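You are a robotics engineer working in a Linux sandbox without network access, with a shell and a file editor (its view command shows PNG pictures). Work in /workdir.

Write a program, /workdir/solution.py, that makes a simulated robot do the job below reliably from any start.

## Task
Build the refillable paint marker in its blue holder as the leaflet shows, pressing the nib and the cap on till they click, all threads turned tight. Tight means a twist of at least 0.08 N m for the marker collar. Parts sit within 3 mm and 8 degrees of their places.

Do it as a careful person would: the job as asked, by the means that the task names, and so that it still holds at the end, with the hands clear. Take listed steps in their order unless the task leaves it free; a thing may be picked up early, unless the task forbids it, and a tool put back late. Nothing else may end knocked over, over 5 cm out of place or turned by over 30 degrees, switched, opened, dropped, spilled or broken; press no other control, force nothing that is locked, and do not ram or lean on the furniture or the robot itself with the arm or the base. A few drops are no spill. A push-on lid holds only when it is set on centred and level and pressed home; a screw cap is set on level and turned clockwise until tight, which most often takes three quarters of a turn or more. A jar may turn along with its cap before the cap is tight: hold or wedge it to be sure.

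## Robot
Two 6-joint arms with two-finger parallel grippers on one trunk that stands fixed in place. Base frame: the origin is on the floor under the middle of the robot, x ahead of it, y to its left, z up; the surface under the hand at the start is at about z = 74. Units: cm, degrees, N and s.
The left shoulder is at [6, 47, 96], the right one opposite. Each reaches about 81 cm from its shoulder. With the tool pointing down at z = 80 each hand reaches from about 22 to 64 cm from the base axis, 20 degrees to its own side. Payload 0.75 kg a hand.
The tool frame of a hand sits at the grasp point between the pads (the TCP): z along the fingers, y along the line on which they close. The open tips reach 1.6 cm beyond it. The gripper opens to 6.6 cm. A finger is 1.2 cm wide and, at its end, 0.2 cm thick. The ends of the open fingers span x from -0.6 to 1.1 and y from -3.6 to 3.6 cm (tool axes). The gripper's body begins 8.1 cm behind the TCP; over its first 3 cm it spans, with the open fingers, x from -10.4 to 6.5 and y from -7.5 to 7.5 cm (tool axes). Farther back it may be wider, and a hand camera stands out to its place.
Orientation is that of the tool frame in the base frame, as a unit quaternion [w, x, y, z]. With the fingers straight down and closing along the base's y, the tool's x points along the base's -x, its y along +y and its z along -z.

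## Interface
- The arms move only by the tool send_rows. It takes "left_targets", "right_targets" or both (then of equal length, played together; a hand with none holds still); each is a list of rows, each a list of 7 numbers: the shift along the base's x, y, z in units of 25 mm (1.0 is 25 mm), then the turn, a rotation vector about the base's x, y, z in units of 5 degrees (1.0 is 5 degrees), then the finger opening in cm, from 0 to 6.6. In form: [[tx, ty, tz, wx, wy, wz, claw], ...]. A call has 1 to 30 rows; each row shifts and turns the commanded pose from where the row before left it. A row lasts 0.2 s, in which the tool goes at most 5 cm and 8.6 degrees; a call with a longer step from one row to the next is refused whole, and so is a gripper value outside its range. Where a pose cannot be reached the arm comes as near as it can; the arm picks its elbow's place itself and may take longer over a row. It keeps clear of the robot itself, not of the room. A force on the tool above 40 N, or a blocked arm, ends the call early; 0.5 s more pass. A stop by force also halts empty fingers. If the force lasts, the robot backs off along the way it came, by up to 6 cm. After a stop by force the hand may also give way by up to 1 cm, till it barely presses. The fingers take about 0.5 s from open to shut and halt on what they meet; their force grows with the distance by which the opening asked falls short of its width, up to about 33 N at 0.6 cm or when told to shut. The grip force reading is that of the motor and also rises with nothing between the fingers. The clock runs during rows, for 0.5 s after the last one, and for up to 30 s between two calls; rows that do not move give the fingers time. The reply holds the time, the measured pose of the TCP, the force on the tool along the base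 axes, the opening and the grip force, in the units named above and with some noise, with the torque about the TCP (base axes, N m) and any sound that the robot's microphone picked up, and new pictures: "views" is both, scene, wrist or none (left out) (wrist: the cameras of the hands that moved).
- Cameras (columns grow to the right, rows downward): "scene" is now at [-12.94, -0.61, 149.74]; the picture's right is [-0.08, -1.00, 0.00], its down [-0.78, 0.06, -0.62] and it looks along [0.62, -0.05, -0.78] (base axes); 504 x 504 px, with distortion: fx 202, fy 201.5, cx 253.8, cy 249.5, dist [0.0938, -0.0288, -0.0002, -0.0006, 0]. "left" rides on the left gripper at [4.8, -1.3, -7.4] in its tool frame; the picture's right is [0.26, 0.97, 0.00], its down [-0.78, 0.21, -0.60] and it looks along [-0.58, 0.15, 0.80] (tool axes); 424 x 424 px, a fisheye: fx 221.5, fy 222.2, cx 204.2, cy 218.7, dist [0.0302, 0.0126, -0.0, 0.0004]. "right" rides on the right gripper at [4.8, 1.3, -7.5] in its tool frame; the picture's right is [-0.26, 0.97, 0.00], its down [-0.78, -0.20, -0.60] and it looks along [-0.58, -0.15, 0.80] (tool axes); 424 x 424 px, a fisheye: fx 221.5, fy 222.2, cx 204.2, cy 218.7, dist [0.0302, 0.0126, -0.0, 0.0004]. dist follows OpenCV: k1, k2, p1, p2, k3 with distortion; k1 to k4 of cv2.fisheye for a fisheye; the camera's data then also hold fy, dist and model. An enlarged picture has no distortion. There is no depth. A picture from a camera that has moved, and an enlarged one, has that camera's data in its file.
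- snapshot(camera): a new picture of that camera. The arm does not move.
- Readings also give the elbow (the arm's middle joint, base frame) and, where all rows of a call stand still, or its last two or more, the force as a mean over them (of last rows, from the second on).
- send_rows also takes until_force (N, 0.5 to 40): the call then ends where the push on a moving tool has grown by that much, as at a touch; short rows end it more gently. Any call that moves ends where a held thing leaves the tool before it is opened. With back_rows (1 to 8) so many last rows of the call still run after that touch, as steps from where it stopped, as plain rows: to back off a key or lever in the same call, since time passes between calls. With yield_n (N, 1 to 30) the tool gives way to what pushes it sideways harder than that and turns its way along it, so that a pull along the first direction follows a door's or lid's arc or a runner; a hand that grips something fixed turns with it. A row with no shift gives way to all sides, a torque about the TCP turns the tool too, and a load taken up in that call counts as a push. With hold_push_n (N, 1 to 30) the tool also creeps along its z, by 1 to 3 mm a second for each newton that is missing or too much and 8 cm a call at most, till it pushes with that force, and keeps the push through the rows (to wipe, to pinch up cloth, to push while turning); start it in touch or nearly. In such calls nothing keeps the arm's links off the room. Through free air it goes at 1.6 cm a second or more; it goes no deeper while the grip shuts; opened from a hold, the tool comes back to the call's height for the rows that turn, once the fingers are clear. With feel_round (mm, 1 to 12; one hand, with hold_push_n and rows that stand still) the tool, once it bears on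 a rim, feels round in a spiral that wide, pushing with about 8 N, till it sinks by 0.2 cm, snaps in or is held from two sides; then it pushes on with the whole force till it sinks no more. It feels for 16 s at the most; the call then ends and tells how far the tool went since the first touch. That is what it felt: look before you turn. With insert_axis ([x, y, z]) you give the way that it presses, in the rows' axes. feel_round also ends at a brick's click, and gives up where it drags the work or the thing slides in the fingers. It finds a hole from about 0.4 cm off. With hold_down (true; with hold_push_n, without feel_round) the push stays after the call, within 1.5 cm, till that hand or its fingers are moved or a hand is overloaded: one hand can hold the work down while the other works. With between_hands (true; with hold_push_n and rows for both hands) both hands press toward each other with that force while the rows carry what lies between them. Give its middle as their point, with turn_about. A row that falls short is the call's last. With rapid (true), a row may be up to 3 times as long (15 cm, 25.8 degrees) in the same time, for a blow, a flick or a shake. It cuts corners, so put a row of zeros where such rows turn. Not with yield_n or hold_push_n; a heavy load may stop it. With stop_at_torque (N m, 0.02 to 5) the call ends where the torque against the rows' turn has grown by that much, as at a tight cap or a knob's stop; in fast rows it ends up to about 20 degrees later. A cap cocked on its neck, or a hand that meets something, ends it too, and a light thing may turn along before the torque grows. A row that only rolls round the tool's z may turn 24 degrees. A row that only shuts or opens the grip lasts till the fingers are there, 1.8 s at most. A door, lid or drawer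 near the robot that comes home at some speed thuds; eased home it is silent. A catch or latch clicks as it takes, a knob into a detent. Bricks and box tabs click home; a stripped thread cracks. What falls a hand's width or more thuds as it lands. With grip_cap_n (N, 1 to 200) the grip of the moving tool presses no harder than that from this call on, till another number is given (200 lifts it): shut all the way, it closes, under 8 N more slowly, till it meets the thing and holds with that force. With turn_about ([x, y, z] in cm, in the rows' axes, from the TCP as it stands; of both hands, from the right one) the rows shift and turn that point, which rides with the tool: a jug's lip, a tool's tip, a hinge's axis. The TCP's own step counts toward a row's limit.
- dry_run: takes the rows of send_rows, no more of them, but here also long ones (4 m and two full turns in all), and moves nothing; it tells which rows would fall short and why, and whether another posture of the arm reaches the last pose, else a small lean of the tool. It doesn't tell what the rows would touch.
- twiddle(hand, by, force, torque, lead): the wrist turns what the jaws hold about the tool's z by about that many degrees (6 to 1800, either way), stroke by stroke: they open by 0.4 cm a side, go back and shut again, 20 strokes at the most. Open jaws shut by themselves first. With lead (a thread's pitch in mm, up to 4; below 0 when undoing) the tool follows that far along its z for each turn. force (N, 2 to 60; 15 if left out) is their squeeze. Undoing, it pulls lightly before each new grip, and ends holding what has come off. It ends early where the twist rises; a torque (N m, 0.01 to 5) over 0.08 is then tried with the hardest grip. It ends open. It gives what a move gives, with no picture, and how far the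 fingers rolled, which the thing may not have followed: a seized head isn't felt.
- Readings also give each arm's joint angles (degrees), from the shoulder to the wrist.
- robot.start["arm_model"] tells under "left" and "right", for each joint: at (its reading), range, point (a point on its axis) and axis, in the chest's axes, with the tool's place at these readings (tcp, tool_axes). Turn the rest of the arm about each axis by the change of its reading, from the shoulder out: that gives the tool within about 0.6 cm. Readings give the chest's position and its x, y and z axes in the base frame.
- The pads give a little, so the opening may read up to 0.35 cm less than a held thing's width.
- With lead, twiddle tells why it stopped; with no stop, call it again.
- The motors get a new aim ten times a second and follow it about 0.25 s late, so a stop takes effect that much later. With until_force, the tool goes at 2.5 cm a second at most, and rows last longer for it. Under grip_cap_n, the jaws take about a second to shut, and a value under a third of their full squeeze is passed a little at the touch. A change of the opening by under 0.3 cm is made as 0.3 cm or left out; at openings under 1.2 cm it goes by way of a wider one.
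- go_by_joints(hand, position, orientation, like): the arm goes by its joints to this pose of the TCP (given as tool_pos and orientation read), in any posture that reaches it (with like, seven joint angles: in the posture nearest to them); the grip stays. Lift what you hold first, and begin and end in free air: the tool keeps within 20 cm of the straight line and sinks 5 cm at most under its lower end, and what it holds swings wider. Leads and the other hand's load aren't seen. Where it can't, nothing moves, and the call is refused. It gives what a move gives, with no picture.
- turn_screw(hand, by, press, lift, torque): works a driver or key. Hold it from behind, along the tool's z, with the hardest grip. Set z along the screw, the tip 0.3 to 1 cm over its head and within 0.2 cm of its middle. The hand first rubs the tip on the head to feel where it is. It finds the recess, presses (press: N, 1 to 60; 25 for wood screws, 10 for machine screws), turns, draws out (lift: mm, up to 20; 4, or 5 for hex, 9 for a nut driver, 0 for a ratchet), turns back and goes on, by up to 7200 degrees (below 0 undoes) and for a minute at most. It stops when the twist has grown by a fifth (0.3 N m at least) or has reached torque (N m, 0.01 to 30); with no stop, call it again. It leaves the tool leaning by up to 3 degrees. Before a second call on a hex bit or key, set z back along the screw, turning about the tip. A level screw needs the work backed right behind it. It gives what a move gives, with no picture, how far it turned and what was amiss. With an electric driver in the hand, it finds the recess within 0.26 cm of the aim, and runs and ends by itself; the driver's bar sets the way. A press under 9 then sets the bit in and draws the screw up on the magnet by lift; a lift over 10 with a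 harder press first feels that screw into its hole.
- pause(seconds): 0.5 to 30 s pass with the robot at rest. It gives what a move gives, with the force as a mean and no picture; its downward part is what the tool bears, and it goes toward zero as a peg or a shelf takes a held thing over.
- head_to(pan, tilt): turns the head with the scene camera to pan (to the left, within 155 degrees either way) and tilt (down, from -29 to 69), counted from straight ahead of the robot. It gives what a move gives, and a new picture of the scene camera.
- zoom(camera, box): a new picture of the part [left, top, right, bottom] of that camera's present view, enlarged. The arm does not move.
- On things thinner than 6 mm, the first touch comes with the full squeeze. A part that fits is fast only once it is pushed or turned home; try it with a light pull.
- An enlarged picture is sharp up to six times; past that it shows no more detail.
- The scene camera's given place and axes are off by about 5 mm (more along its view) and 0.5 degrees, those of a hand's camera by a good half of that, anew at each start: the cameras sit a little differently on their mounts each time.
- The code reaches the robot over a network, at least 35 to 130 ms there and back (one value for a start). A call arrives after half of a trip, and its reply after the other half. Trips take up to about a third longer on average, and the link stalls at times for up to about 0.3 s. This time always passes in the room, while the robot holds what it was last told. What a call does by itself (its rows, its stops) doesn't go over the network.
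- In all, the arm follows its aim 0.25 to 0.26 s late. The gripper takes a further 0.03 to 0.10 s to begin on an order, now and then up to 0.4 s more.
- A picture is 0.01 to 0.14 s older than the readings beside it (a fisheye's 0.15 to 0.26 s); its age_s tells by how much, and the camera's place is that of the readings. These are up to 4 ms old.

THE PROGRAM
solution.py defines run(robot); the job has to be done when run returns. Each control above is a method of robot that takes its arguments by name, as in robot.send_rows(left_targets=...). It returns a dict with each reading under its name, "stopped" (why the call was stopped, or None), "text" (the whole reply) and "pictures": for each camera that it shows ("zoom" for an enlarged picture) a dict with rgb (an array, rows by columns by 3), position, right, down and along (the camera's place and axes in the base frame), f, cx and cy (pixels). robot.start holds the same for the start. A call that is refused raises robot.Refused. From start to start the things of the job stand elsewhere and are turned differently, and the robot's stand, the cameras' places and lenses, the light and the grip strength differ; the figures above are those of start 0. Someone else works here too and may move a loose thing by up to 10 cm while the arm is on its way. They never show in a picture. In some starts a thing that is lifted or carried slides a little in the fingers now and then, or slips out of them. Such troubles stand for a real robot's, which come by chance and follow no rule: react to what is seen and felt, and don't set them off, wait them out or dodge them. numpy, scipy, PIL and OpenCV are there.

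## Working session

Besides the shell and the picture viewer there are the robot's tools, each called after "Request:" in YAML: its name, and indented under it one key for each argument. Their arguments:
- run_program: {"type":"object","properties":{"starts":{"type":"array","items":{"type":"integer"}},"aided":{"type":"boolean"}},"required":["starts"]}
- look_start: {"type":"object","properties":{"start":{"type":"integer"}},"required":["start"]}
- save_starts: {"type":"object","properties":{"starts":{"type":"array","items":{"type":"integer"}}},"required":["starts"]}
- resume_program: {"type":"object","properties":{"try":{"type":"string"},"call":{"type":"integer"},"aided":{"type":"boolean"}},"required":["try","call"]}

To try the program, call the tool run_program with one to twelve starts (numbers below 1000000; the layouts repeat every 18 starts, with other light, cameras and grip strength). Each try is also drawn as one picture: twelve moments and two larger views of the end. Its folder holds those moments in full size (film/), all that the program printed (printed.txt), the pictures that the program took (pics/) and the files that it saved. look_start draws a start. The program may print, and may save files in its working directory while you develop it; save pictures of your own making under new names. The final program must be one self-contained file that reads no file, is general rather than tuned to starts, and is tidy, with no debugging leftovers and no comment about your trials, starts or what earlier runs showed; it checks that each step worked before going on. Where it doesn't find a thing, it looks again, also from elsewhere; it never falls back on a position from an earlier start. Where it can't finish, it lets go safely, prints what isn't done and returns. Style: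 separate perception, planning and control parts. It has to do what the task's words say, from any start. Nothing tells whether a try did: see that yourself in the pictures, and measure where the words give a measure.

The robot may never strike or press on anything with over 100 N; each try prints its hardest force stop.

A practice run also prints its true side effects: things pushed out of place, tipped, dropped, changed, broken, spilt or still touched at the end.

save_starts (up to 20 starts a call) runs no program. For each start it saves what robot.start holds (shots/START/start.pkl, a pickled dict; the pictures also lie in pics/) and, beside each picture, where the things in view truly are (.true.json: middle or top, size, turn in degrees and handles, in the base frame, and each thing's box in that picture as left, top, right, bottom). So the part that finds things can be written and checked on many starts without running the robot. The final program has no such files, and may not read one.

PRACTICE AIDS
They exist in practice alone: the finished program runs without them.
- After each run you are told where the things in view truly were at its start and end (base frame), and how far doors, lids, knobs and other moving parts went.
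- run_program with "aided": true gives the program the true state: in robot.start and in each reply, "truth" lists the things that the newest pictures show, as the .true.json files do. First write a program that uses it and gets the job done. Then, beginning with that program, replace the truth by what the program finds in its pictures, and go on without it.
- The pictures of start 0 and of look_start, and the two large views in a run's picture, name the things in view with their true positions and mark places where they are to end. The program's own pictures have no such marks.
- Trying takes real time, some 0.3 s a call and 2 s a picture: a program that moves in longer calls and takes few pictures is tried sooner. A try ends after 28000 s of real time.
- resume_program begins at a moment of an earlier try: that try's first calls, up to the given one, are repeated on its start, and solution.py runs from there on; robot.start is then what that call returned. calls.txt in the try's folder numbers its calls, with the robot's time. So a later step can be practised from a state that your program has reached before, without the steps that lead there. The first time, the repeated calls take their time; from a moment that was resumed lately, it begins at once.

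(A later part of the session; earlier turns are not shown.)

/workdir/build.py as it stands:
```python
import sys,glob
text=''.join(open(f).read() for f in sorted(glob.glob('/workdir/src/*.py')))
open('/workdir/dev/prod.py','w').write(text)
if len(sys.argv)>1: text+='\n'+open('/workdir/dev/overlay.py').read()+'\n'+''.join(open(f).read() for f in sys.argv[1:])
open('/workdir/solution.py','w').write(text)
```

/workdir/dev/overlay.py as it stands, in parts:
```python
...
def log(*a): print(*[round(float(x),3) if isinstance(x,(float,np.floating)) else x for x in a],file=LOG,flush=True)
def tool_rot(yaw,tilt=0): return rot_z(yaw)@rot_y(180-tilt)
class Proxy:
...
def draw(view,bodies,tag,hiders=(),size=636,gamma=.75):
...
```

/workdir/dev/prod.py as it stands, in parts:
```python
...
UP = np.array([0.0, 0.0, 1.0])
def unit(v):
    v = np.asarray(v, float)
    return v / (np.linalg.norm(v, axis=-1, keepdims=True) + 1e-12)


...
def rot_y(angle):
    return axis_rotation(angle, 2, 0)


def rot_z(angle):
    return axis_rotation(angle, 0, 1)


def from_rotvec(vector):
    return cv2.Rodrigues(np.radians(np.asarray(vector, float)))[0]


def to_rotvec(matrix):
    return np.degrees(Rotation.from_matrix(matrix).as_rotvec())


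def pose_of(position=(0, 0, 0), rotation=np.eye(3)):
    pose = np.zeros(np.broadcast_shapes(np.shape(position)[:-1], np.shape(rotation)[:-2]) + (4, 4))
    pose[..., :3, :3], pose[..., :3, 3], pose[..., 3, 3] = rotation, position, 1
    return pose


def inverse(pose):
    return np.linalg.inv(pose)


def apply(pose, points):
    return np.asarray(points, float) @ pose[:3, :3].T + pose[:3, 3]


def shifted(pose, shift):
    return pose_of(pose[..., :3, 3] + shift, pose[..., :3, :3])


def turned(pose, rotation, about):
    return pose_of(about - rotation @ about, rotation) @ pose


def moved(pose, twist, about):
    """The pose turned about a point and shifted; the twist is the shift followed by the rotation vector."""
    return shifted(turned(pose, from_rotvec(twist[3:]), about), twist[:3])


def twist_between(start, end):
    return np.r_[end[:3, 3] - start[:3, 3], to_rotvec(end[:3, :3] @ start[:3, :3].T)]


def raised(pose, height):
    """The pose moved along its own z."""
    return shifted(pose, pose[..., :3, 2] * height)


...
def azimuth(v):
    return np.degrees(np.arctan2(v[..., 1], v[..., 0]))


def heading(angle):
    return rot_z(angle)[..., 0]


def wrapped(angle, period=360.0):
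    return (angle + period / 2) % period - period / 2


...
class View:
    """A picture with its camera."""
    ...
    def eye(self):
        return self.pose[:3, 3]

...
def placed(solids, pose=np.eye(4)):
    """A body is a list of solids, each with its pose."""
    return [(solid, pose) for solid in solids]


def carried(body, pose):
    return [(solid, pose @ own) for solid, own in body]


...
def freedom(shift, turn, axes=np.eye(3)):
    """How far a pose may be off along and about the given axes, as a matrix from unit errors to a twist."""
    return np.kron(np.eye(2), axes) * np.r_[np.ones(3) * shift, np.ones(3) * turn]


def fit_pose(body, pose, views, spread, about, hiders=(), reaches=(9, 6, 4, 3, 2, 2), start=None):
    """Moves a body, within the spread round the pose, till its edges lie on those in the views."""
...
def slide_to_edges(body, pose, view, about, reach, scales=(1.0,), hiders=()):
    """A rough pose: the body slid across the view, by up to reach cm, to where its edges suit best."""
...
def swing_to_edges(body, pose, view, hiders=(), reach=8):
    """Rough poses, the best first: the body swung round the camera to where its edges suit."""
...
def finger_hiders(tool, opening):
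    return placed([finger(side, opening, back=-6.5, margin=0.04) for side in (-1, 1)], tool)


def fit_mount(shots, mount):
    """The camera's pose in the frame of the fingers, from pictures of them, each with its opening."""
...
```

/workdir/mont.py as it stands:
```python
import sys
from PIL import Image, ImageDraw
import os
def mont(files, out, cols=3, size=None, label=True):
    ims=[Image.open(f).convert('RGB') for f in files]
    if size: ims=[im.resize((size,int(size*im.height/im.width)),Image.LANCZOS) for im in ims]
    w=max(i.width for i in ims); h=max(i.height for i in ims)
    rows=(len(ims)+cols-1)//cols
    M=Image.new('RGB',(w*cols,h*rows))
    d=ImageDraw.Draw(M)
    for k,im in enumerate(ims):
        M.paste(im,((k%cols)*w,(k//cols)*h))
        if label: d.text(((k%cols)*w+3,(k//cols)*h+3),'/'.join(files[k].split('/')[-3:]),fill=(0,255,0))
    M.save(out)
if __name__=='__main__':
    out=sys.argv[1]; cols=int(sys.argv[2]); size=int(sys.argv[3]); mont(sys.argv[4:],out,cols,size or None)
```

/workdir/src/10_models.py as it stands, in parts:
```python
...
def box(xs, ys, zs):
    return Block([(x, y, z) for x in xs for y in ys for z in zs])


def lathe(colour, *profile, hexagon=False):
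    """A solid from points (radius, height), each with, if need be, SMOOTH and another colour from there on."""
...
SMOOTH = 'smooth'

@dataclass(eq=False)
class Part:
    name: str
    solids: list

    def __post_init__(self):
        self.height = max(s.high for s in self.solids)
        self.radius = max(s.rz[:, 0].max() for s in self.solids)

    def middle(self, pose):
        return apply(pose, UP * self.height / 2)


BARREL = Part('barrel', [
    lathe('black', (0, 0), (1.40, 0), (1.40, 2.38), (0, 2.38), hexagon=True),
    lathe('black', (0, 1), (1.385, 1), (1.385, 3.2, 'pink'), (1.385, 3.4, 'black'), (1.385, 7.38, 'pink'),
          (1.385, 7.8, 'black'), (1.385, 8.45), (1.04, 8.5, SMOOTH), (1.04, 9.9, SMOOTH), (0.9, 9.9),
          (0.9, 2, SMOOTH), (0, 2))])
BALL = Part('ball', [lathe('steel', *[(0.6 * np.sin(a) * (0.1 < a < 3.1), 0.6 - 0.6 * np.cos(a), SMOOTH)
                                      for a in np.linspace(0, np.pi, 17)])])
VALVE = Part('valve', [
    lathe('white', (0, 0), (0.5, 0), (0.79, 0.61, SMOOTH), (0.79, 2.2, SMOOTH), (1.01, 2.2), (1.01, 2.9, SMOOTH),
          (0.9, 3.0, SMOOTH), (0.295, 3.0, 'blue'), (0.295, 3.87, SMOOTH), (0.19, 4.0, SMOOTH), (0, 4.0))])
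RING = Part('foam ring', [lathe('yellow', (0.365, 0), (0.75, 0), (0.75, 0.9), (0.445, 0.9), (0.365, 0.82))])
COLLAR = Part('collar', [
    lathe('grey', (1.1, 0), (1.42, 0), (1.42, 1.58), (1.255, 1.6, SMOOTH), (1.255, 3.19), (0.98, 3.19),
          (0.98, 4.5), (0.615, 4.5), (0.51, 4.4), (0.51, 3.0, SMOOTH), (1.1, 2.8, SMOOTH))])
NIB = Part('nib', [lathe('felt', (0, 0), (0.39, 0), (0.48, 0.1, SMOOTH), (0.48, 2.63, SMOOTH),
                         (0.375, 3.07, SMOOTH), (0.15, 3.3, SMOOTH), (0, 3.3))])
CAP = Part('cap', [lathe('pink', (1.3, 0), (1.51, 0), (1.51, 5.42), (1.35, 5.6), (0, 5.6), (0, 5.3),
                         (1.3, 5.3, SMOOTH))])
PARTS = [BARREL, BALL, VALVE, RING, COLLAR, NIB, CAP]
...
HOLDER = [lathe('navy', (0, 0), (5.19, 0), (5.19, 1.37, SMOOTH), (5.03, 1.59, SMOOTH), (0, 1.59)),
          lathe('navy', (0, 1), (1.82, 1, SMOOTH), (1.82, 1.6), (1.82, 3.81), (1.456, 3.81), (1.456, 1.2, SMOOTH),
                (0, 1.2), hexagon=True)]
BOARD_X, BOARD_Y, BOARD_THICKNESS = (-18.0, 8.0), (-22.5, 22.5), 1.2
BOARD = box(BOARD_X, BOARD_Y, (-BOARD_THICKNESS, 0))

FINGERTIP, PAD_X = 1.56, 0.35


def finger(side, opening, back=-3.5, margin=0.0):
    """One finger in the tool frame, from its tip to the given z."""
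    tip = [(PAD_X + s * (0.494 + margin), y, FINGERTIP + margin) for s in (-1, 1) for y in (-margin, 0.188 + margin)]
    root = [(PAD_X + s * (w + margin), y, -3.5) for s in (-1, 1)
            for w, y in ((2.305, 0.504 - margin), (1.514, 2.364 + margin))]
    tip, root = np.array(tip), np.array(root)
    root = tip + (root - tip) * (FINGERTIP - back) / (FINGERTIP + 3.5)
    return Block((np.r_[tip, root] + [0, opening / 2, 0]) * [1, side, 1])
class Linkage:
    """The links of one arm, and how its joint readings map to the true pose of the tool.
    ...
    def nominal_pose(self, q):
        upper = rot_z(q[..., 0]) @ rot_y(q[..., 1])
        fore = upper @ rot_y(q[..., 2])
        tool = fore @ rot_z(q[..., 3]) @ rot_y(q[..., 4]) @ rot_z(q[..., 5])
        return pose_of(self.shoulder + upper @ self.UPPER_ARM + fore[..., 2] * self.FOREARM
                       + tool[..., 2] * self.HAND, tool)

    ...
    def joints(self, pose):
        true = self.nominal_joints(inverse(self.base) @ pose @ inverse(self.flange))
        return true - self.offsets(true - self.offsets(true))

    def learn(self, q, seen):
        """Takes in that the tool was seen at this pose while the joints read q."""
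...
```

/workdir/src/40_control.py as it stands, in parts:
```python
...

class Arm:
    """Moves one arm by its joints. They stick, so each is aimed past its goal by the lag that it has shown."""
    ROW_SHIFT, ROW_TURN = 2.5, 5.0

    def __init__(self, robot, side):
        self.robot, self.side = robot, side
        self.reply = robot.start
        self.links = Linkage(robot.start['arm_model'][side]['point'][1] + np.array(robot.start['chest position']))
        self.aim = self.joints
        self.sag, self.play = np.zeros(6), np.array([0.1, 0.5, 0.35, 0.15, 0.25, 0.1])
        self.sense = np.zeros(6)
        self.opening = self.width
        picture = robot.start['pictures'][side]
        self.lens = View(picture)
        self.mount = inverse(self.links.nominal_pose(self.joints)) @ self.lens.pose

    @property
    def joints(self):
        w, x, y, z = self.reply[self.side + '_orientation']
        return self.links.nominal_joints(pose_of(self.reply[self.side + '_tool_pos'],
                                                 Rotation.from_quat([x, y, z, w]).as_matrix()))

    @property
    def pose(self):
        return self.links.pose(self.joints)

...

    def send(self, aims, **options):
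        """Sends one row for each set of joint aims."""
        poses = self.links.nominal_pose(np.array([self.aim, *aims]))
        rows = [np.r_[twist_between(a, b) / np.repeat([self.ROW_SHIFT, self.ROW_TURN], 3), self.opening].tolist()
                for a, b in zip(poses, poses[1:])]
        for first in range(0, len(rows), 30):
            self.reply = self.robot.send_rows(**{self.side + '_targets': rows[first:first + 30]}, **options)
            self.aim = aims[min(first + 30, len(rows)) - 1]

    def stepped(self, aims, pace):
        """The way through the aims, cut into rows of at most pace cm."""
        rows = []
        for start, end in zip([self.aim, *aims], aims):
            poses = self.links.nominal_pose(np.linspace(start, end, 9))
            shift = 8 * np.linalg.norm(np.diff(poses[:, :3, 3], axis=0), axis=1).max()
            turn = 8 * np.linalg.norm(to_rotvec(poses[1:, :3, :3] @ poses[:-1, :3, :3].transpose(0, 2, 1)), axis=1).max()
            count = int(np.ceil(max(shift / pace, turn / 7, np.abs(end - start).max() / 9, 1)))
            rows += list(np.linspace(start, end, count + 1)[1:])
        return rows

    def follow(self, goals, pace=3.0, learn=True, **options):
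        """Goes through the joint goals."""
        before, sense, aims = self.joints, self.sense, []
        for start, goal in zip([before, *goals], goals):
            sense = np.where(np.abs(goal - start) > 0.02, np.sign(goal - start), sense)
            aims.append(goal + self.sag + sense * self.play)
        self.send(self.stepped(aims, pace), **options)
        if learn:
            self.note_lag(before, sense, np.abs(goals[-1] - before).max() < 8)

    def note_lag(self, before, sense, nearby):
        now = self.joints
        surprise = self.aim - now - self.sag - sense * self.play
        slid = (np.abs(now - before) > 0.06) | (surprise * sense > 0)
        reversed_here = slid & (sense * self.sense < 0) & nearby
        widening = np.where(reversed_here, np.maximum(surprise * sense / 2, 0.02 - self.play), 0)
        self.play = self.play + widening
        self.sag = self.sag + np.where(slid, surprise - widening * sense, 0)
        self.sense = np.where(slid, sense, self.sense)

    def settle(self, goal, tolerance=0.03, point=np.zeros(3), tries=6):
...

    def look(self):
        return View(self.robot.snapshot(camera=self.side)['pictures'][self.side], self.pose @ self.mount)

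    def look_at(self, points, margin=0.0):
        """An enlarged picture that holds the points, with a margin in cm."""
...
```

View /workdir/tmp/m.png

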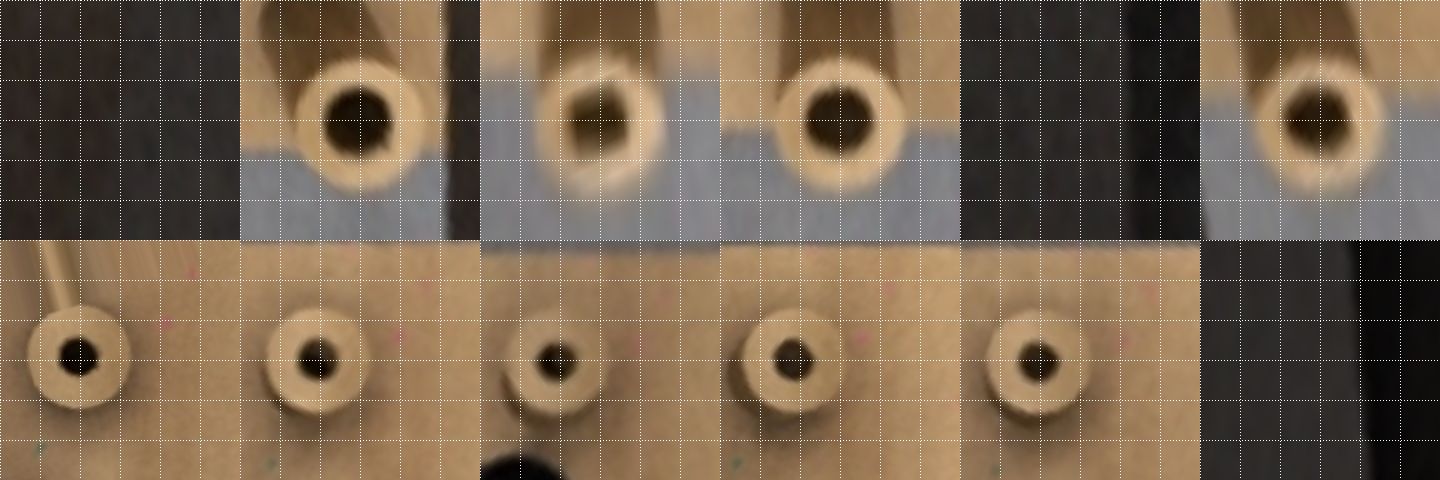

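```bash
cd /workdir; python3 - <<'E'
s=open('src/10_models.py').read()
s=s.replace('''BOARD = box(BOARD_X, BOARD_Y, (-BOARD_THICKNESS, 0))
''','''BOARD = box(BOARD_X, BOARD_Y, (-BOARD_THICKNESS, 0))
PEDESTAL_PLACE, PEDESTAL_SEAT = (-12.0, 14.0), 1.0
STANDS = [(lathe('wood', (hole, 0), (radius, 0), (radius, height), (hole, height)), pose_of([x, y, 0]))
          for x, y, hole, radius, height in ((-5, 19, 0.85, 1.65, 2.4), (-5, -19, 0.5, 1.3, 1.6),
                                             (*PEDESTAL_PLACE, 0.45, 0.8, 1.2))]

# The leaflet's frame has its origin in the middle of its lower edge, y along that edge and z up the sheet.
LEAFLET_WIDTH, LEAFLET_LENGTH, LEAFLET_LEAN = 42.0, 29.7, 28.0
LEAFLET = box((0, 0.2), (-LEAFLET_WIDTH / 2, LEAFLET_WIDTH / 2), (0, LEAFLET_LENGTH))

PLATE_EDGE, PLATE_TOP = 19.5, 84.0
''')
s=s.replace('''@dataclass(eq=False)
class Part:
    name: str
    solids: list
''','''@dataclass(eq=False)
class Part:
    """A part stands on its foot. Its seat is the height of that foot above the board in the finished marker.

    A grip is (height on the part, how far the fingertips reach past that point)."""
    name: str
    solids: list
    seat: float
    grips: list
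    width: float
    squeeze: float = 200
''')
s=s.replace('''          (0.9, 2, SMOOTH), (0, 2))])''','''          (0.9, 2, SMOOTH), (0, 2))], seat=1.59, grips=[(7.0, 0.8), (7.0, 0.3)], width=2.77)''')
s=s.replace('''                                      for a in np.linspace(0, np.pi, 17)])])''','''                                      for a in np.linspace(0, np.pi, 17)])],
            seat=1.9, grips=[(0.6, 0.22)], width=1.2, squeeze=10)''')
s=s.replace('''(0.19, 4.0, SMOOTH), (0, 4.0))])''','''(0.19, 4.0, SMOOTH), (0, 4.0))],
    seat=9.29, grips=[(2.6, 0.3)], width=2.02)''')
s=s.replace('''(0.445, 0.9), (0.365, 0.82))])''','''(0.445, 0.9), (0.365, 0.82))],
            seat=12.29, grips=[(0.55, 0.25)], width=1.5, squeeze=3)''')
s=s.replace('''(1.1, 2.8, SMOOTH))])''','''(1.1, 2.8, SMOOTH))],
    seat=10.04, grips=[(1.0, 0.55), (1.0, 0.25)], width=2.84)''')
s=s.replace('''(0.15, 3.3, SMOOTH), (0, 3.3))])''','''(0.15, 3.3, SMOOTH), (0, 3.3))],
           seat=13.29, grips=[(2.1, 0.4), (2.1, 0.15)], width=0.96)''')
s=s.replace('''(1.3, 5.3, SMOOTH))])''','''(1.3, 5.3, SMOOTH))], seat=11.62, grips=[(3.8, 0.8), (3.8, 0.3)], width=3.02)''')
open('src/10_models.py','w').write(s)

s=open('src/40_control.py').read()
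a=s.index('class Arm:'); b=s.index('    @property\n    def joints')
s=s[:a]+'''class Lag:
    """How far each joint's aim has to lead it: a sag, and a play in the sense of its motion."""
    SCATTER = np.array([0.07, 0.12, 0.15, 0.1, 0.15, 0.15])
    PLAY = np.array([0.15, 0.7, 0.45, 0.1, 0.2, 0.2])

    def __init__(self):
        self.values = np.c_[[0, -0.9, -0.5, 0, 0, 0], self.PLAY]
        self.doubt = np.zeros((6, 2, 2))
        self.loosen(1.0, 1.0)

    def loosen(self, sag, play=0.0):
        self.doubt[:, 0, 0] += (sag * self.PLAY) ** 2
        self.doubt[:, 1, 1] += (0.5 * play * self.PLAY) ** 2

    def lead(self, sense):
        return self.values[:, 0] + sense * self.values[:, 1]

    def note(self, lag, sense, slid):
        surprise = lag - self.lead(sense)
        telling = (sense != 0) & (slid | (surprise * sense > 0))
        row = np.c_[np.ones(6), sense]
        spread = np.einsum('jab,jb->ja', self.doubt, row)
        gain = spread / ((spread * row).sum(axis=1) + self.SCATTER ** 2)[:, None] * telling[:, None]
        self.values += gain * surprise[:, None]
        self.values[:, 1] = np.clip(self.values[:, 1], 0.2 * self.PLAY, 2.5 * self.PLAY)
        self.doubt -= gain[:, :, None] * spread[:, None, :]


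class Arm:
    """Moves one arm by its joints. They stick, so each is aimed past its goal by the lag that it has shown."""
    ROW_UNITS = np.repeat([2.5, 5.0], 3)
    NEGLIGIBLE = np.array([0.025, 0.06, 0.08, 0.1, 0.08, 0.15])

    def __init__(self, robot, side):
        self.robot, self.side = robot, side
        self.reply = robot.start
        self.links = Linkage(robot.start['arm_model'][side]['point'][1] + np.array(robot.start['chest position']))
        self.lag = Lag()
        self.aim, self.aim_known = self.joints, False
        self.opening = self.width
        self.lens = View(robot.start['pictures'][side])
        self.mount = inverse(self.links.nominal_pose(self.joints)) @ self.lens.pose
        self.mount = fit_mount([(robot.start['pictures'][side], self.width)], self.mount)

'''+s[b:]
a=s.index('    def send('); b=s.index('    def look(self)')
s=s[:a]+'''    def send(self, aims, **options):
        """Sends one row for each set of joint aims. False if the robot stopped short."""
        poses = self.links.nominal_pose(np.array([self.aim, *aims]))
        rows = [np.r_[twist_between(a, b) / self.ROW_UNITS, self.opening].tolist() for a, b in zip(poses, poses[1:])]
        for first in range(0, len(rows), 30):
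            self.reply = self.robot.send_rows(**{self.side + '_targets': rows[first:first + 30]}, **options)
            self.aim = aims[min(first + 30, len(rows)) - 1]
            if self.reply['stopped'] or 'hold_push_n' in options:
                self.aim, self.aim_known = self.joints + self.lag.lead(0), False
                self.lag.loosen(1.0)
                return not self.reply['stopped']
        return True

    def stepped(self, aims):
        """The way through the aims, cut into rows of a length that the robot takes."""
        rows = []
        for start, end in zip([self.aim, *aims], aims):
            poses = self.links.nominal_pose(np.linspace(start, end, 9))
            shift = 8 * np.linalg.norm(np.diff(poses[:, :3, 3], axis=0), axis=1).max()
            turn = 8 * np.linalg.norm(to_rotvec(poses[1:, :3, :3] @ poses[:-1, :3, :3].transpose(0, 2, 1)), axis=1).max()
            count = int(np.ceil(max(shift / 3.5, turn / 7.5, np.abs(end - start).max() / 9, 1)))
            rows += list(np.linspace(start, end, count + 1)[1:])
        return rows

    def follow(self, goals, free=True, **options):
        """Goes through the joint goals; free tells that nothing is touched on the way."""
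        before, goals = self.joints, np.array(goals)
        sense, turning, aims = np.zeros(6), before, []
        for goal in goals:
            going = np.abs(goal - turning) > self.NEGLIGIBLE
            sense, turning = np.where(going, np.sign(goal - turning), sense), np.where(going, goal, turning)
            aims.append(goal + self.lag.lead(sense))
        arrived = self.send(self.stepped(aims), **options)
        change = min(0.12 + np.abs(goals[-1] - before).max() / 25, 1.0)
        self.lag.loosen(change, change)
        if free and arrived:
            self.lag.note(self.aim - self.joints, sense, (self.joints - before) * sense > 0.1)
        return arrived

    def slide(self, goal, pace=1.0, **options):
        """Goes along a straight line, pace cm to the row."""
        start = self.pose
        twist = twist_between(start, goal)
        count = int(np.ceil(max(np.linalg.norm(twist[:3]) / pace, np.linalg.norm(twist[3:]) / 6, 3)))
        line = np.array([moved(start, twist * k / count, start[:3, 3]) for k in range(1, count + 1)])
        return self.follow(self.links.joints(line), **options)

    def settle(self, goal, sideways=0.06, upright=0.12, point=np.zeros(3), tries=6):
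        """Corrects the arm till a point of the tool is near enough to where the goal pose has it."""
        for _ in range(tries):
            miss = apply(self.pose, point) - apply(goal, point)
            if np.hypot(miss[0], miss[1]) < sideways and abs(miss[2]) < upright:
                return
            self.slide(goal, pace=0.5)

    def take_bearings(self):
        """Gives the robot the present aim outright, so that the rows count from a known pose again."""
        if not self.aim_known:
            pose = self.links.nominal_pose(self.aim)
            x, y, z, w = Rotation.from_matrix(pose[:3, :3]).as_quat().tolist()
            self.reply = self.robot.go_by_joints(hand=self.side, position=pose[:3, 3].tolist(), orientation=[w, x, y, z],
                                                 like=list(self.reply[self.side + '_joint angles']))
            self.aim_known = True
            self.lag = Lag()

    def grip(self, opening, force=200):
        self.opening = float(opening)
        self.send([self.aim], grip_cap_n=force)

'''+s[b:]
open('src/40_control.py','w').write(s)
E
cat > src/30_planning.py <<'E'


# ======================================================================
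# Planning
# ======================================================================

@dataclass
class Scene:
    """What is known of the things on the table. Loose parts have poses in the room, fitted ones in the holder."""
    holder: np.ndarray
    leaflet: np.ndarray = None
    loose: dict = field(default_factory=dict)
    fitted: dict = field(default_factory=dict)

    @property
    def table(self):
        return self.holder[2, 3] - BOARD_THICKNESS

    def on_board(self, points, inset=0.0):
        local = apply(inverse(self.holder), points)
        return ((local[..., 0] > BOARD_X[0] + inset) & (local[..., 0] < BOARD_X[1] - inset)
                & (local[..., 1] > BOARD_Y[0] + inset) & (local[..., 1] < BOARD_Y[1] - inset))

    def floor(self, points):
        return self.table + BOARD_THICKNESS * self.on_board(points)

    def marker(self):
        """The holder with what has been built in it, in the holder's frame."""
        return placed(HOLDER) + [pair for part, pose in self.fitted.items() for pair in placed(part.solids, pose)]

    def loose_bodies(self, but=None):
        return [pair for part, pose in self.loose.items() if part is not but for pair in placed(part.solids, pose)]

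    def seat(self, part):
        return raised(self.holder, part.seat)


class HeightMap:
    """The height of everything on the table but one part, widened by a close and by a wide margin."""
    CELL, CORNER, SIZE = 0.2, np.array([0.0, -80.0]), (500, 800)
    CLOSE, WIDE = 0.25, 1.2

    def __init__(self, scene, but=None, with_marker=True):
        x, y = np.meshgrid(*(c + self.CELL * np.arange(n) for c, n in zip(self.CORNER, self.SIZE)), indexing='ij')
        points = np.stack([x, y, np.full(x.shape, scene.table)], axis=-1)
        heights = np.where(x < PLATE_EDGE, PLATE_TOP, scene.floor(points)).astype(np.float32)
        if scene.leaflet is not None:
            back, along = (points - scene.leaflet[:3, 3]) @ heading(azimuth(scene.leaflet[:3, 2])), \
                apply(inverse(scene.leaflet), points)[..., 1]
            rise = np.clip((back + 0.5) / np.tan(np.radians(LEAFLET_LEAN)), 0, LEAFLET_LENGTH * scene.leaflet[2, 2])
            heights = np.maximum(heights, scene.table + rise * (np.abs(along) < LEAFLET_WIDTH / 2 + 0.5), dtype=np.float32)
        fixed = STANDS + (scene.marker() if with_marker else placed(HOLDER[:1]))
        for solid, pose in carried(fixed, scene.holder) + scene.loose_bodies(but):
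            r, angle, z = np.meshgrid(np.linspace(0, 1, int(solid.radius * 8) + 2), np.arange(0, 360, 8 / solid.radius),
                                      np.linspace(solid.low, solid.high, int((solid.high - solid.low) * 8) + 2))
            skin = apply(pose, heading(angle.ravel()) * (solid.radius * r.reshape(-1, 1)) + UP * z.reshape(-1, 1))
            np.maximum.at(heights, self.cells(skin), skin[:, 2])
        self.close, self.wide = (cv2.dilate(heights, cv2.getStructuringElement(
            cv2.MORPH_ELLIPSE, (2 * round(margin / self.CELL) + 1,) * 2)) for margin in (self.CLOSE, self.WIDE))

    def cells(self, points):
        cells = np.clip(np.round((points[..., :2] - self.CORNER) / self.CELL).astype(int), 0, np.array(self.SIZE) - 1)
        return cells[..., 0], cells[..., 1]

    def clearance(self, tools, points, wide):
        """For each tool pose, the least height of the points above the map."""
        at = points @ np.swapaxes(tools[..., :3, :3], -1, -2) + tools[..., None, :3, 3]
        return (at[..., 2] - (self.wide if wide else self.close)[self.cells(at)]).min(axis=-1)


def grid_points(*spans):
    return np.stack(np.meshgrid(*(np.linspace(*span) for span in spans)), axis=-1).reshape(-1, len(spans))


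def finger_points(opening):
    """Points on the skin of both fingers."""
    found = []
    for side in (-1, 1):
        corners = finger(side, opening, back=-7.0).corners
        for t in (0, 0.05, 0.11, 0.18, 0.26, 0.36, 0.47, 0.6, 0.73, 0.86, 1):
            a, b, c, d = corners[:4] + t * (corners[4:] - corners[:4])
            found += [np.linspace(p, q, 2 + int(np.linalg.norm(p - q) / (0.5 + 1.5 * t)), endpoint=False)
                      for p, q in ((a, b), (b, d), (d, c), (c, a))]
    return np.concatenate(found)


PALM_POINTS = np.r_[grid_points((-10.4, 6.5, 9), (-7.5, 7.5, 8), (-11.5, -8.1, 2)),
                    grid_points((3.0, 7.0, 3), (-3.2, 3.2, 4), (-7.0, -7.0, 1)),
                    grid_points((-9.0, 5.0, 5), (-5.0, 5.0, 4), (-23.0, -15.0, 3))]


def opening_for(part):
    return part.width + 1.2


def spare_room(heights, tools, opening):
    """By how much the hand clears everything; below zero it is too near."""
    return np.minimum(heights.clearance(tools, finger_points(opening), False) - 0.08,
                      heights.clearance(tools, PALM_POINTS, True) - 0.8)


def strain(q):
    """A cost for postures near the limits of the joints or a straight elbow or wrist; infinite beyond them."""
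    shoulder, elbow, roll, pitch, twist = np.moveaxis(q[..., 1:], -1, 0)
    allowed = (shoulder < 66) & (elbow > 27) & (elbow < 165) & (pitch > 14) & (pitch < 118) \
        & (np.abs(roll) < 160) & (np.abs(twist) < 165)
    cost = (np.maximum(55 - elbow, 0) / 18) ** 2 + (np.maximum(35 - pitch, 0) / 15) ** 2 \
        + (roll / 130) ** 2 + (twist / 130) ** 2
    return np.where(allowed, cost, np.inf)


def grasp_pose(grip, lean, spin):
    """The tool in the frame of the part. It leans from the part's axis by lean, toward the direction spin."""
    rotation = rot_z(spin) @ rot_y(180 - lean)
    return pose_of(UP * grip[0] - rotation @ np.array([PAD_X, 0, FINGERTIP - grip[1]]), rotation)


def grasp_cost(links, heights, part, tools, lifts):
    """What it costs to have the tool at these poses and at the given heights above them."""
    cost = np.max([strain(links.joints(shifted(tools, UP * lift))) for lift in lifts], axis=0)
    able = np.isfinite(cost)
    room = spare_room(heights, tools[able], opening_for(part))
    roomy = np.minimum(heights.clearance(shifted(tools[able], UP * 0.2), finger_points(opening_for(part) + 0.8), False),
                       heights.clearance(tools[able], PALM_POINTS, True) - 2.5)
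    cost[able] += np.where(room < 0, np.inf, 1.0 * (roomy < 0))
    return cost


def transit(links, heights, start, end, opening, load=None):
    """Joint goals from one posture to another, with the arm raised and drawn in as far as the things ask."""
    t = np.linspace(0, 1, 41)[:, None]
    hump = np.minimum(np.minimum(t, 1 - t) * 5, 1)
    points = finger_points(opening) if load is None else np.r_[finger_points(opening), load]
    best = (-np.inf, None)
    for rise, fold in ((0, 0), (3, 0), (6, 0), (10, 0), (12, 10), (15, 0), (20, 18), (22, 5), (30, 25), (40, 35)):
        way = start + (end - start) * np.clip(t * 1.4 - 0.2, 0, 1) + hump * np.array([0, -rise, fold, 0, 0, 0])
        tools = links.pose(way)
        room = np.minimum(heights.clearance(tools, points, True), heights.clearance(tools, PALM_POINTS, True) - 1)
        needed = np.minimum(2.0, np.where(t[:, 0] < 0.5, room[0], room[-1]) - 0.3 + 3 * hump[:, 0])
        if (room - needed).min() > best[0]:
            best = ((room - needed).min(), way[[6, 8, 32, 34, 40]] if rise else way[-1:])
        if best[0] >= 0:
            break
    return best[1]
E
cat > dev/e3.py <<'E'
def truth_scene(robot):
    H=pose_of(np.array(robot.T('holder')['centre'])-[0,0,1.9]); S=Scene(H)
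    t=robot.T('leaflet'); R=rot_z(t['yaw']+90); S.leaflet=pose_of(np.r_[t['centre'][:2],74]-R[:,0]*9.65,R@rot_y(28))
    for p in PARTS:
        t=robot.T(p.name); z=75.2 if t['foot_top_z'][0]>75 else 74
        S.loose[p]=pose_of([*t['centre'][:2],76.2 if p is BALL else z],rot_z(t['yaw']+90))
    return S
WORLD=placed(HOLDER+[BOARD])
def localise(A,S,first=False,extra=()):
    v=A.look(); hid=finger_hiders(A.pose,A.width)+list(extra)+S.loose_bodies()
    body=S.marker()+placed([BOARD])
    starts=swing_to_edges(body,S.holder,v,hid) if first else [S.holder]
    f=max((fit_pose(body,s,[v],freedom(2,5) if first else freedom(.5,1),S.holder[:3,3],hid,(10,8,6,4,3,2,2)) for s in starts),key=lambda f:f.match)
    seen=S.holder@inverse(f.pose)@A.pose; log('loc',f.match,twist_between(A.pose,seen))
    A.links.learn(A.joints,seen)
def goto(A,S,T,part=None,hold=None):
    hm=HeightMap(S,part if hold is not None else None)
    load=None if hold is None else apply(hold,grid_points((-part.radius,part.radius,2),(-part.radius,part.radius,2),(0,part.height,5)))
    A.follow(transit(A.links,hm,A.joints,A.links.joints(T),A.opening,load)); A.take_bearings()
def extent(part,pose): return apply(pose,grid_points((-part.radius,part.radius,2),(-part.radius,part.radius,2),(0,part.height,2)))
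def refine(A,S,part):
    P=S.loose[part]; v=A.look_at(extent(part,P),.8); hid=finger_hiders(A.pose,A.width)+S.loose_bodies(part); body=placed(part.solids)
    c=part.middle(P); st=slide_to_edges(body,P,v,c,.8,(.97,1,1.03),hid)
    m=part.middle(st); st=shifted(P,v.eye+(m-v.eye)*(c[2]-v.eye[2])/(m[2]-v.eye[2])-c)
    f=max((fit_pose(body,st@pose_of(rotation=rot_z(a)),[v],freedom([.5,.5,.12],[.3,.3,10]),part.middle(st),hid) for a in ((0,20,40) if part is BARREL else (0,))),key=lambda f:f.match)
    log('refine',part.name,f.match,twist_between(P,f.pose),f.doubt); draw(v,[carried(body,f.pose)],'refine '+part.name,hid); S.loose[part]=f.pose
def held(A,part,hold,v=None):
    T=A.pose; P=T@hold; v=v or A.look_at(extent(part,P),.6); hid=finger_hiders(T,A.width); body=placed(part.solids)
    c=part.middle(P); g=apply(P,UP*part.grips[0][0])
    f=fit_pose(body,P,[v],freedom([.2,.04,.2],[1,5,3],T[:3,:3]),g,hid)
    log('held',part.name,f.match,twist_between(hold,inverse(T)@f.pose),f.doubt); draw(v,[carried(body,f.pose)],'held '+part.name,hid)
    return inverse(T)@f.pose
def pick(A,S,part,lean=20):
    spins=np.arange(0,360,10.); grip=part.grips[0]
    def best():
        P=pose_of(S.loose[part][:3,3]); tools=P@grasp_pose(grip,lean,spins); c=grasp_cost(A.links,HeightMap(S,part),part,tools,(0,5)); log('cost',c.min(),spins[c.argmin()]); return spins[c.argmin()]
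    spin=best(); G=lambda: pose_of(S.loose[part][:3,3])@grasp_pose(grip,lean,spin)
    A.opening=6.6; goto(A,S,shifted(G(),UP*(part.height-grip[0]+grip[1]+3))); A.send([A.aim]*2); refine(A,S,part)
    A.opening=opening_for(part)
    A.slide(shifted(G(),UP*(part.height-grip[0]+grip[1]+.7))); A.settle(shifted(G(),UP*(part.height-grip[0]+grip[1]+.5)),.12,.3)
    A.slide(G(),.4); A.settle(G(),.08,.08); log('at grasp',twist_between(G(),A.pose))
    hold=inverse(A.pose)@S.loose[part]; A.grip(0,part.squeeze); log('width',A.width,A.reply[A.side+'_gripper_force'],robot_truth(A,part))
    hold=shifted(hold,[0,-apply(hold,UP*grip[0])[1],0])
    A.slide(shifted(A.pose,UP*3)); del S.loose[part]; log('lifted',A.width)
    return held(A,part,hold)
def robot_truth(A,part):
    t=A.robot.T(part.name); return (t['centre'],t['yaw'],t['tilt'])
def tool_for(P,hold,spin):
    "tool pose that has the part at P with the tool leaning toward spin"
    T=P@inverse(hold); return turned(T,from_rotvec(P[:3,2]*wrapped(spin-azimuth(-T[:3,0]))),P[:3,3])
def hover(A,S,part,hold,top):
    spin=azimuth(S.holder[:3,3]-A.links.shoulder)
    def T(H,z,hold):
        P=raised(H,z)
        if part is BARREL: return min((P@pose_of(rotation=rot_z(a))@inverse(hold) for a in range(0,360,60)),key=lambda T:abs(wrapped(azimuth(-T[:3,0])-spin)))
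        return tool_for(P,hold,spin)
    goto(A,S,T(S.holder,top+2.5,hold),part,hold); A.slide(T(S.holder,top+1.2,hold)); A.send([A.aim]*2)
    localise(A,S,extra=placed(part.solids,A.pose@hold))
    v=A.look_at(np.r_[extent(part,A.pose@hold),apply(S.holder,grid_points((-1.9,1.9,2),(-1.9,1.9,2),(top-3,top,2)))],.3)
    hold=held(A,part,hold,v); hid=finger_hiders(A.pose,A.width)+placed(part.solids,A.pose@hold)
    f=fit_pose(S.marker(),S.holder,[v],freedom(.1,.3),apply(S.holder,UP*top),hid); log('marker',f.match,twist_between(raised(S.holder,top),raised(f.pose,top)),f.doubt)
    draw(v,[carried(S.marker(),f.pose)],'marker',hid)
    return hold,lambda z:T(f.pose,z,hold),f.pose
def foot(A,hold,H): return apply(inverse(H),(A.pose@hold)[:3,3])
def descend(A,part,hold,T,H,z0,z1,step=.4):
    for z in np.linspace(z0,z1,int(abs(z0-z1)/step)+2)[1:]:
        A.slide(T(z),.15,free=False); log('  z',z,foot(A,hold,H),A.reply[A.side+'_wrist_force'],A.width)
        if foot(A,hold,H)[2]>z+.6: break
def save(robot,tag,*state):
    for a in state:
        if isinstance(a,Arm): r=a.robot; a.robot=None; k=a
    pickle.dump((robot.n,state),open(f'{tag}.pkl','wb')); k.robot=r; log('saved',tag,robot.n)
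def start(robot):
    S=truth_scene(robot); L,R=Arm(robot,'left'),Arm(robot,'right')
    R.follow([R.links.joints(pose_of([25,-45,105],tool_rot(5)))])
    A=L; az=azimuth(S.holder[:3,3]-A.links.shoulder)
    for k,(d,z,yaw,tilt) in enumerate([(0,17,0,10),(-3,15,40,20),(-3,15,-40,20)]):
        goto(A,S,pose_of(S.holder[:3,3]+heading(az)*d+UP*z,tool_rot(az+yaw,tilt))); A.send([A.aim]*2); localise(A,S,k==0)
    return S,A
E
cat > dev/e3b.py <<'E'
def run(robot):
    robot=Proxy(robot); S,A=start(robot)
    part=BARREL; hold=pick(A,S,part); hold,T,H=hover(A,S,part,hold,3.81)
    A.slide(T(4.15),.3); A.settle(T(4.1),.04,.12,hold[:3,3],8); log('above',foot(A,hold,H),A.lag.values.T)
    descend(A,part,hold,T,H,4.1,.3); draw(A.look(),[],'end'); log(robot_truth(A,part))
    A.grip(4.2); A.slide(shifted(A.pose,UP*5)); draw(A.look(),[],'end'); log(robot_truth(A,part))
    print(open('log.txt').read()[-2400:])
E
python3 build.py dev/e3.py dev/e3b.py
```

```text
(no output)
```

Request:
run_program:
  starts: [7]
  aided: true

```text
start 7: the program ran to its end; ended at 55 s after 43 calls; force stops 0; side effects: none; picture: runs/013_start7/film.png
truly, at the start (base frame, cm): marker barrel middle [32.6, -5.2, 80.1], turned -84.0 degrees; mixing ball middle [27.5, 21.5, 76.8], turned 90.0 degrees; marker valve middle [30.6, 14.4, 77.2], turned 96.0 degrees; foam ring middle [46.6, 17.5, 75.6], turned -2.0 degrees; marker collar middle [27.2, -2.4, 77.4], turned -33.0 degrees; felt nib middle [35.4, 15.1, 76.8], turned 17.0 degrees; broad marker cap middle [44.0, -4.4, 78.0], turned 9.0 degrees; marker holder middle [39.5, 7.5, 77.1], turned -90.0 degrees; marker parts board middle [34.5, 7.5, 75.8], turned -90.0 degrees; marker leaflet middle [67.8, 12.0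, 87.3], turned -75.0 degrees
truly, at the end (base frame, cm): marker barrel middle [32.0, 8.8, 76.6], turned 10.0 degrees; marker valve middle [28.3, 15.6, 76.2], turned 73.0 degrees; foam ring middle [46.6, 17.5, 75.6], turned -2.0 degrees; marker collar middle [27.2, -2.4, 77.4], turned -33.0 degrees; felt nib middle [37.7, 15.1, 75.7], turned 93.0 degrees; broad marker cap middle [44.0, -4.4, 78.0], turned 9.0 degrees; marker holder middle [39.5, 7.5, 77.1], turned -90.0 degrees; marker parts board middle [34.5, 7.5, 75.8], turned -90.0 degrees; marker leaflet middle [67.8, 12.0, 87.3], turned -75.0 degrees
loc 0.884 [-0.4  -0.38  0.35 -1.7  -1.53  1.15]
loc 0.898 [ 0.05 -0.12 -0.01  0.27  0.02  0.23]
loc 0.888 [0.03 0.   0.03 0.36 0.44 0.21]
cost 0.0 300.0
refine barrel 0.753 [-0.06  0.1   0.09 -0.11 -0.26  0.08] [0.01 0.01 0.04 0.1  0.1  0.58]
at grasp [-0.04 -0.02 -0.03  0.12 -0.25 -0.8 ]
width 2.65 25.3 ([32.6, -5.1, 80.2], -84.0, 0)
lifted 2.65
held barrel 0.718 [ 0.02  0.06 -0.06 -0.19 -0.19  0.27] [0.01 0.02 0.02 0.13 0.12 0.66]
loc 0.842 [ 0.01 -0.01 -0.01 -0.05  0.11 -0.16]
held barrel 0.69 [-0.    0.    0.   -0.04 -0.04 -0.08] [0.01 0.02 0.02 0.18 0.15 0.96]
marker 0.755 [ 0.04  0.06  0.15 -0.21 -0.25 -0.  ] [0.01 0.01 0.02 0.19 0.18 0.29]
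above [0.01 0.02 4.11] [[-0.03 -1.26 -0.72  0.04 -0.04 -0.13]
 [ 0.14  0.92  0.38  0.09  0.15  0.12]]
  z 3.72 [ 0.17 -0.12  3.84] [1.6, -0.6, 3.2] 2.65
  z 3.34 [ 0.19 -0.23  3.88] [0.3, 1.0, 7.1] 2.65
  z 2.96 [ 0.39 -0.39  3.89] [-0.3, 0.9, 10.2] 2.65
([39.8, 7.2, 83.9], -90.0, 0)
([32.0, 8.8, 76.6], 10.0, 90)
```

```bash
cd /workdir; python3 mont.py tmp/m.png 3 520 runs/013_start7/d00[1-6]*.jpg
```

```text
(no output)
```

View /workdir/tmp/m.png

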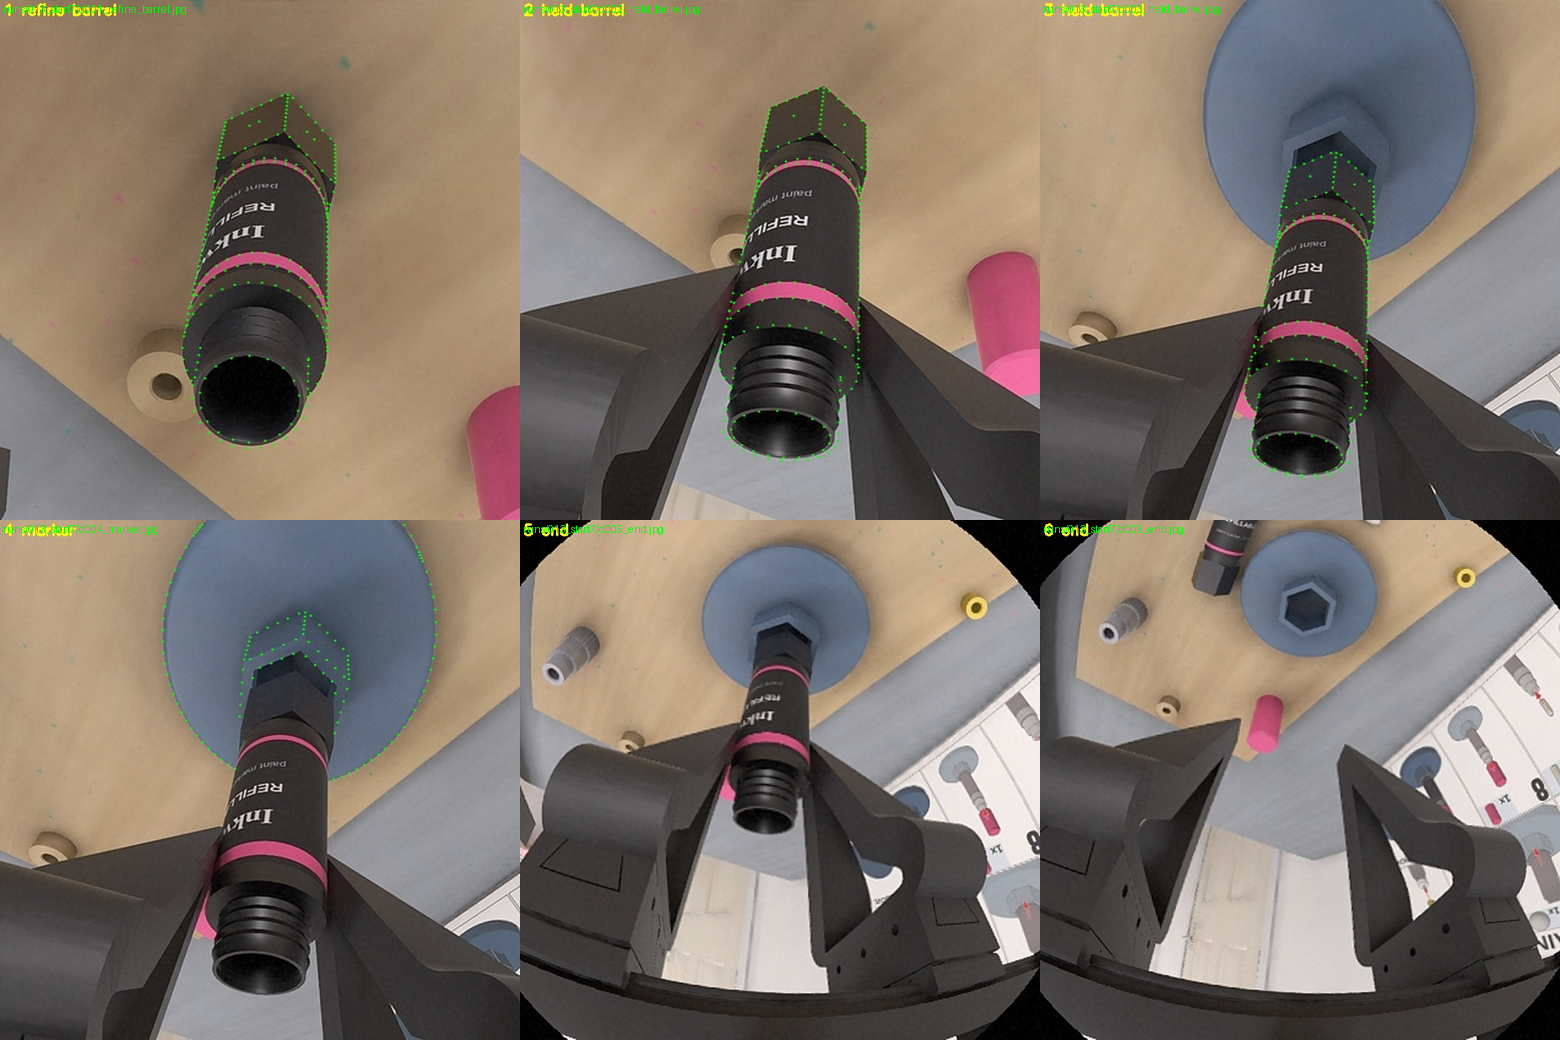

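```bash
cd /workdir; python3 - <<'E'
s=open('src/40_control.py').read()
a=s.index('    def take_bearings')
s=s[:a]+'''    def entry_steps(self, point, target):
        """Turns of waist, shoulder and one more joint that bring a point of the tool to the target, and how
        far the point lies beside the arc along which the shoulder alone would take it there."""
        q = self.joints
        here = apply(self.links.pose(q), point)
        levers = np.array([(apply(self.links.pose(q + 0.01 * e), point) - here) * 100 for e in np.eye(6)])
        outward = np.abs(levers @ unit(np.cross(levers[0], levers[1])))
        used = [0, 1, 2 if outward[3:5].max() < 0.17 else 3 + int(np.argmax(outward[3:5]))]
        steps = np.zeros(6)
        for _ in range(2):
            steps[used] += np.linalg.solve(levers[used].T, target - apply(self.links.pose(q + steps), point))
        return steps, float(np.linalg.norm((steps * [1, 0, 1, 1, 1, 1] @ levers)[:2]))

    def line_up(self, point, target, tolerance, tries=8):
        for _ in range(tries):
            steps, beside = self.entry_steps(point, target)
            if beside < tolerance:
                return
            self.follow(np.linspace(self.joints, self.joints + steps * [1, 0, 1, 1, 1, 1], 4)[1:])

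    def dip(self, point, height):
        """Lowers a point of the tool to a height with the shoulder alone, which keeps it on a known arc."""
        q = self.joints
        here, lower = (apply(self.links.pose(q + [0, turn, 0, 0, 0, 0]), point)[2] for turn in (0, 1))
        return self.follow(np.linspace(q, q + [0, (height - here) / (lower - here), 0, 0, 0, 0], 6)[1:], free=False)

'''+s[a:]
open('src/40_control.py','w').write(s)
E
cat > dev/e3b.py <<'E'
def enter(A,hold,T,H,mouth,off=(0,0),tol=.035):
    p=hold[:3,3]; tgt=apply(H,[*off,mouth]); n=A.robot.n
    s,_=A.entry_steps(p,tgt)
    A.slide(T(mouth+.45),.2); A.settle(T(mouth+.4),.3,.15,p,3); A.line_up(p,tgt,tol); b=A.entry_steps(p,tgt)[1]; f0=foot(A,hold,H)
    A.dip(p,tgt[2]-.4); f=foot(A,hold,H)
    log('enter',np.array(off),'calls',A.robot.n-n,'beside',b,f0,'->',f,A.entry_steps(p,tgt)[1],'IN' if f[2]<mouth-.15 else 'rim',A.reply[A.side+'_wrist_force'])
    return f[2]<mouth-.15
def run(robot):
    robot=Proxy(robot); S,A=start(robot)
    part=BARREL; hold=pick(A,S,part); hold,T,H=hover(A,S,part,hold,3.81)
    for off in [(0,0)]*6+[(.08,0),(-.08,0),(0,.08),(0,-.08),(.15,0),(-.15,0),(0,.15),(0,-.15)]: enter(A,hold,T,H,3.81,off)
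    for k in range(5):
        if enter(A,hold,T,H,3.81): break
    descend(A,part,hold,T,H,3.4,.3); draw(A.look(),[],'end'); log(robot_truth(A,part))
    A.grip(4.2); A.slide(shifted(A.pose,UP*5)); draw(A.look(),[],'end'); log(robot_truth(A,part))
    S.fitted[part]=inverse(H)@T(part.seat)@hold; save(robot,'barrel',S,A)
    print(open('log.txt').read()[-2400:])
E
python3 build.py dev/e3.py dev/e3b.py
```

```text
(no output)
```

Request:
run_program:
  starts: [7]
  aided: true

```text
start 7: the program crashed; ended at 198 s after 154 calls; force stops 0; side effects: none; picture: runs/014_start7/film.png
truly, at the start (base frame, cm): marker barrel middle [32.6, -5.2, 80.1], turned -84.0 degrees; mixing ball middle [27.5, 21.5, 76.8], turned 90.0 degrees; marker valve middle [30.6, 14.4, 77.2], turned 96.0 degrees; foam ring middle [46.6, 17.5, 75.6], turned -2.0 degrees; marker collar middle [27.2, -2.4, 77.4], turned -33.0 degrees; felt nib middle [35.4, 15.1, 76.8], turned 17.0 degrees; broad marker cap middle [44.0, -4.4, 78.0], turned 9.0 degrees; marker holder middle [39.5, 7.5, 77.1], turned -90.0 degrees; marker parts board middle [34.5, 7.5, 75.8], turned -90.0 degrees; marker leaflet middle [67.8, 12.0, 87.3], turned -75.0 degrees
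truly, at the end (base frame, cm): marker barrel middle [39.5, 7.5, 81.7], turned -92.0 degrees; marker valve middle [30.6, 14.4, 77.2], turned 96.0 degrees; foam ring middle [46.6, 17.5, 75.6], turned -2.0 degrees; marker collar middle [27.2, -2.4, 77.4], turned -33.0 degrees; felt nib middle [35.4, 15.1, 76.8], turned 17.0 degrees; broad marker cap middle [44.0, -4.4, 78.0], turned 9.0 degrees; marker holder middle [39.5, 7.5, 77.1], turned -90.0 degrees; marker parts board middle [34.5, 7.5, 75.8], turned -90.0 degrees; marker leaflet middle [67.8, 12.0, 87.3], turned -75.0 degrees
Traceback (most recent call last):
  File "solution.py", line 1053, in run
    S.fitted[part]=inverse(H)@T(part.seat)@hold; save(robot,'barrel',S,A)
                                                 ~~~~^^^^^^^^^^^^^^^^^^^^
  File "solution.py", line 1030, in save
    pickle.dump((robot.n,state),open(f'{tag}.pkl','wb')); k.robot=r; log('saved',tag,robot.n)
    ~~~~~~~~~~~^^^^^^^^^^^^^^^^^^^^^^^^^^^^^^^^^^^^^^^^^
_pickle.PicklingError: Can't pickle <class '<run_path>.Scene'>: import of module '<run_path>' failed
```

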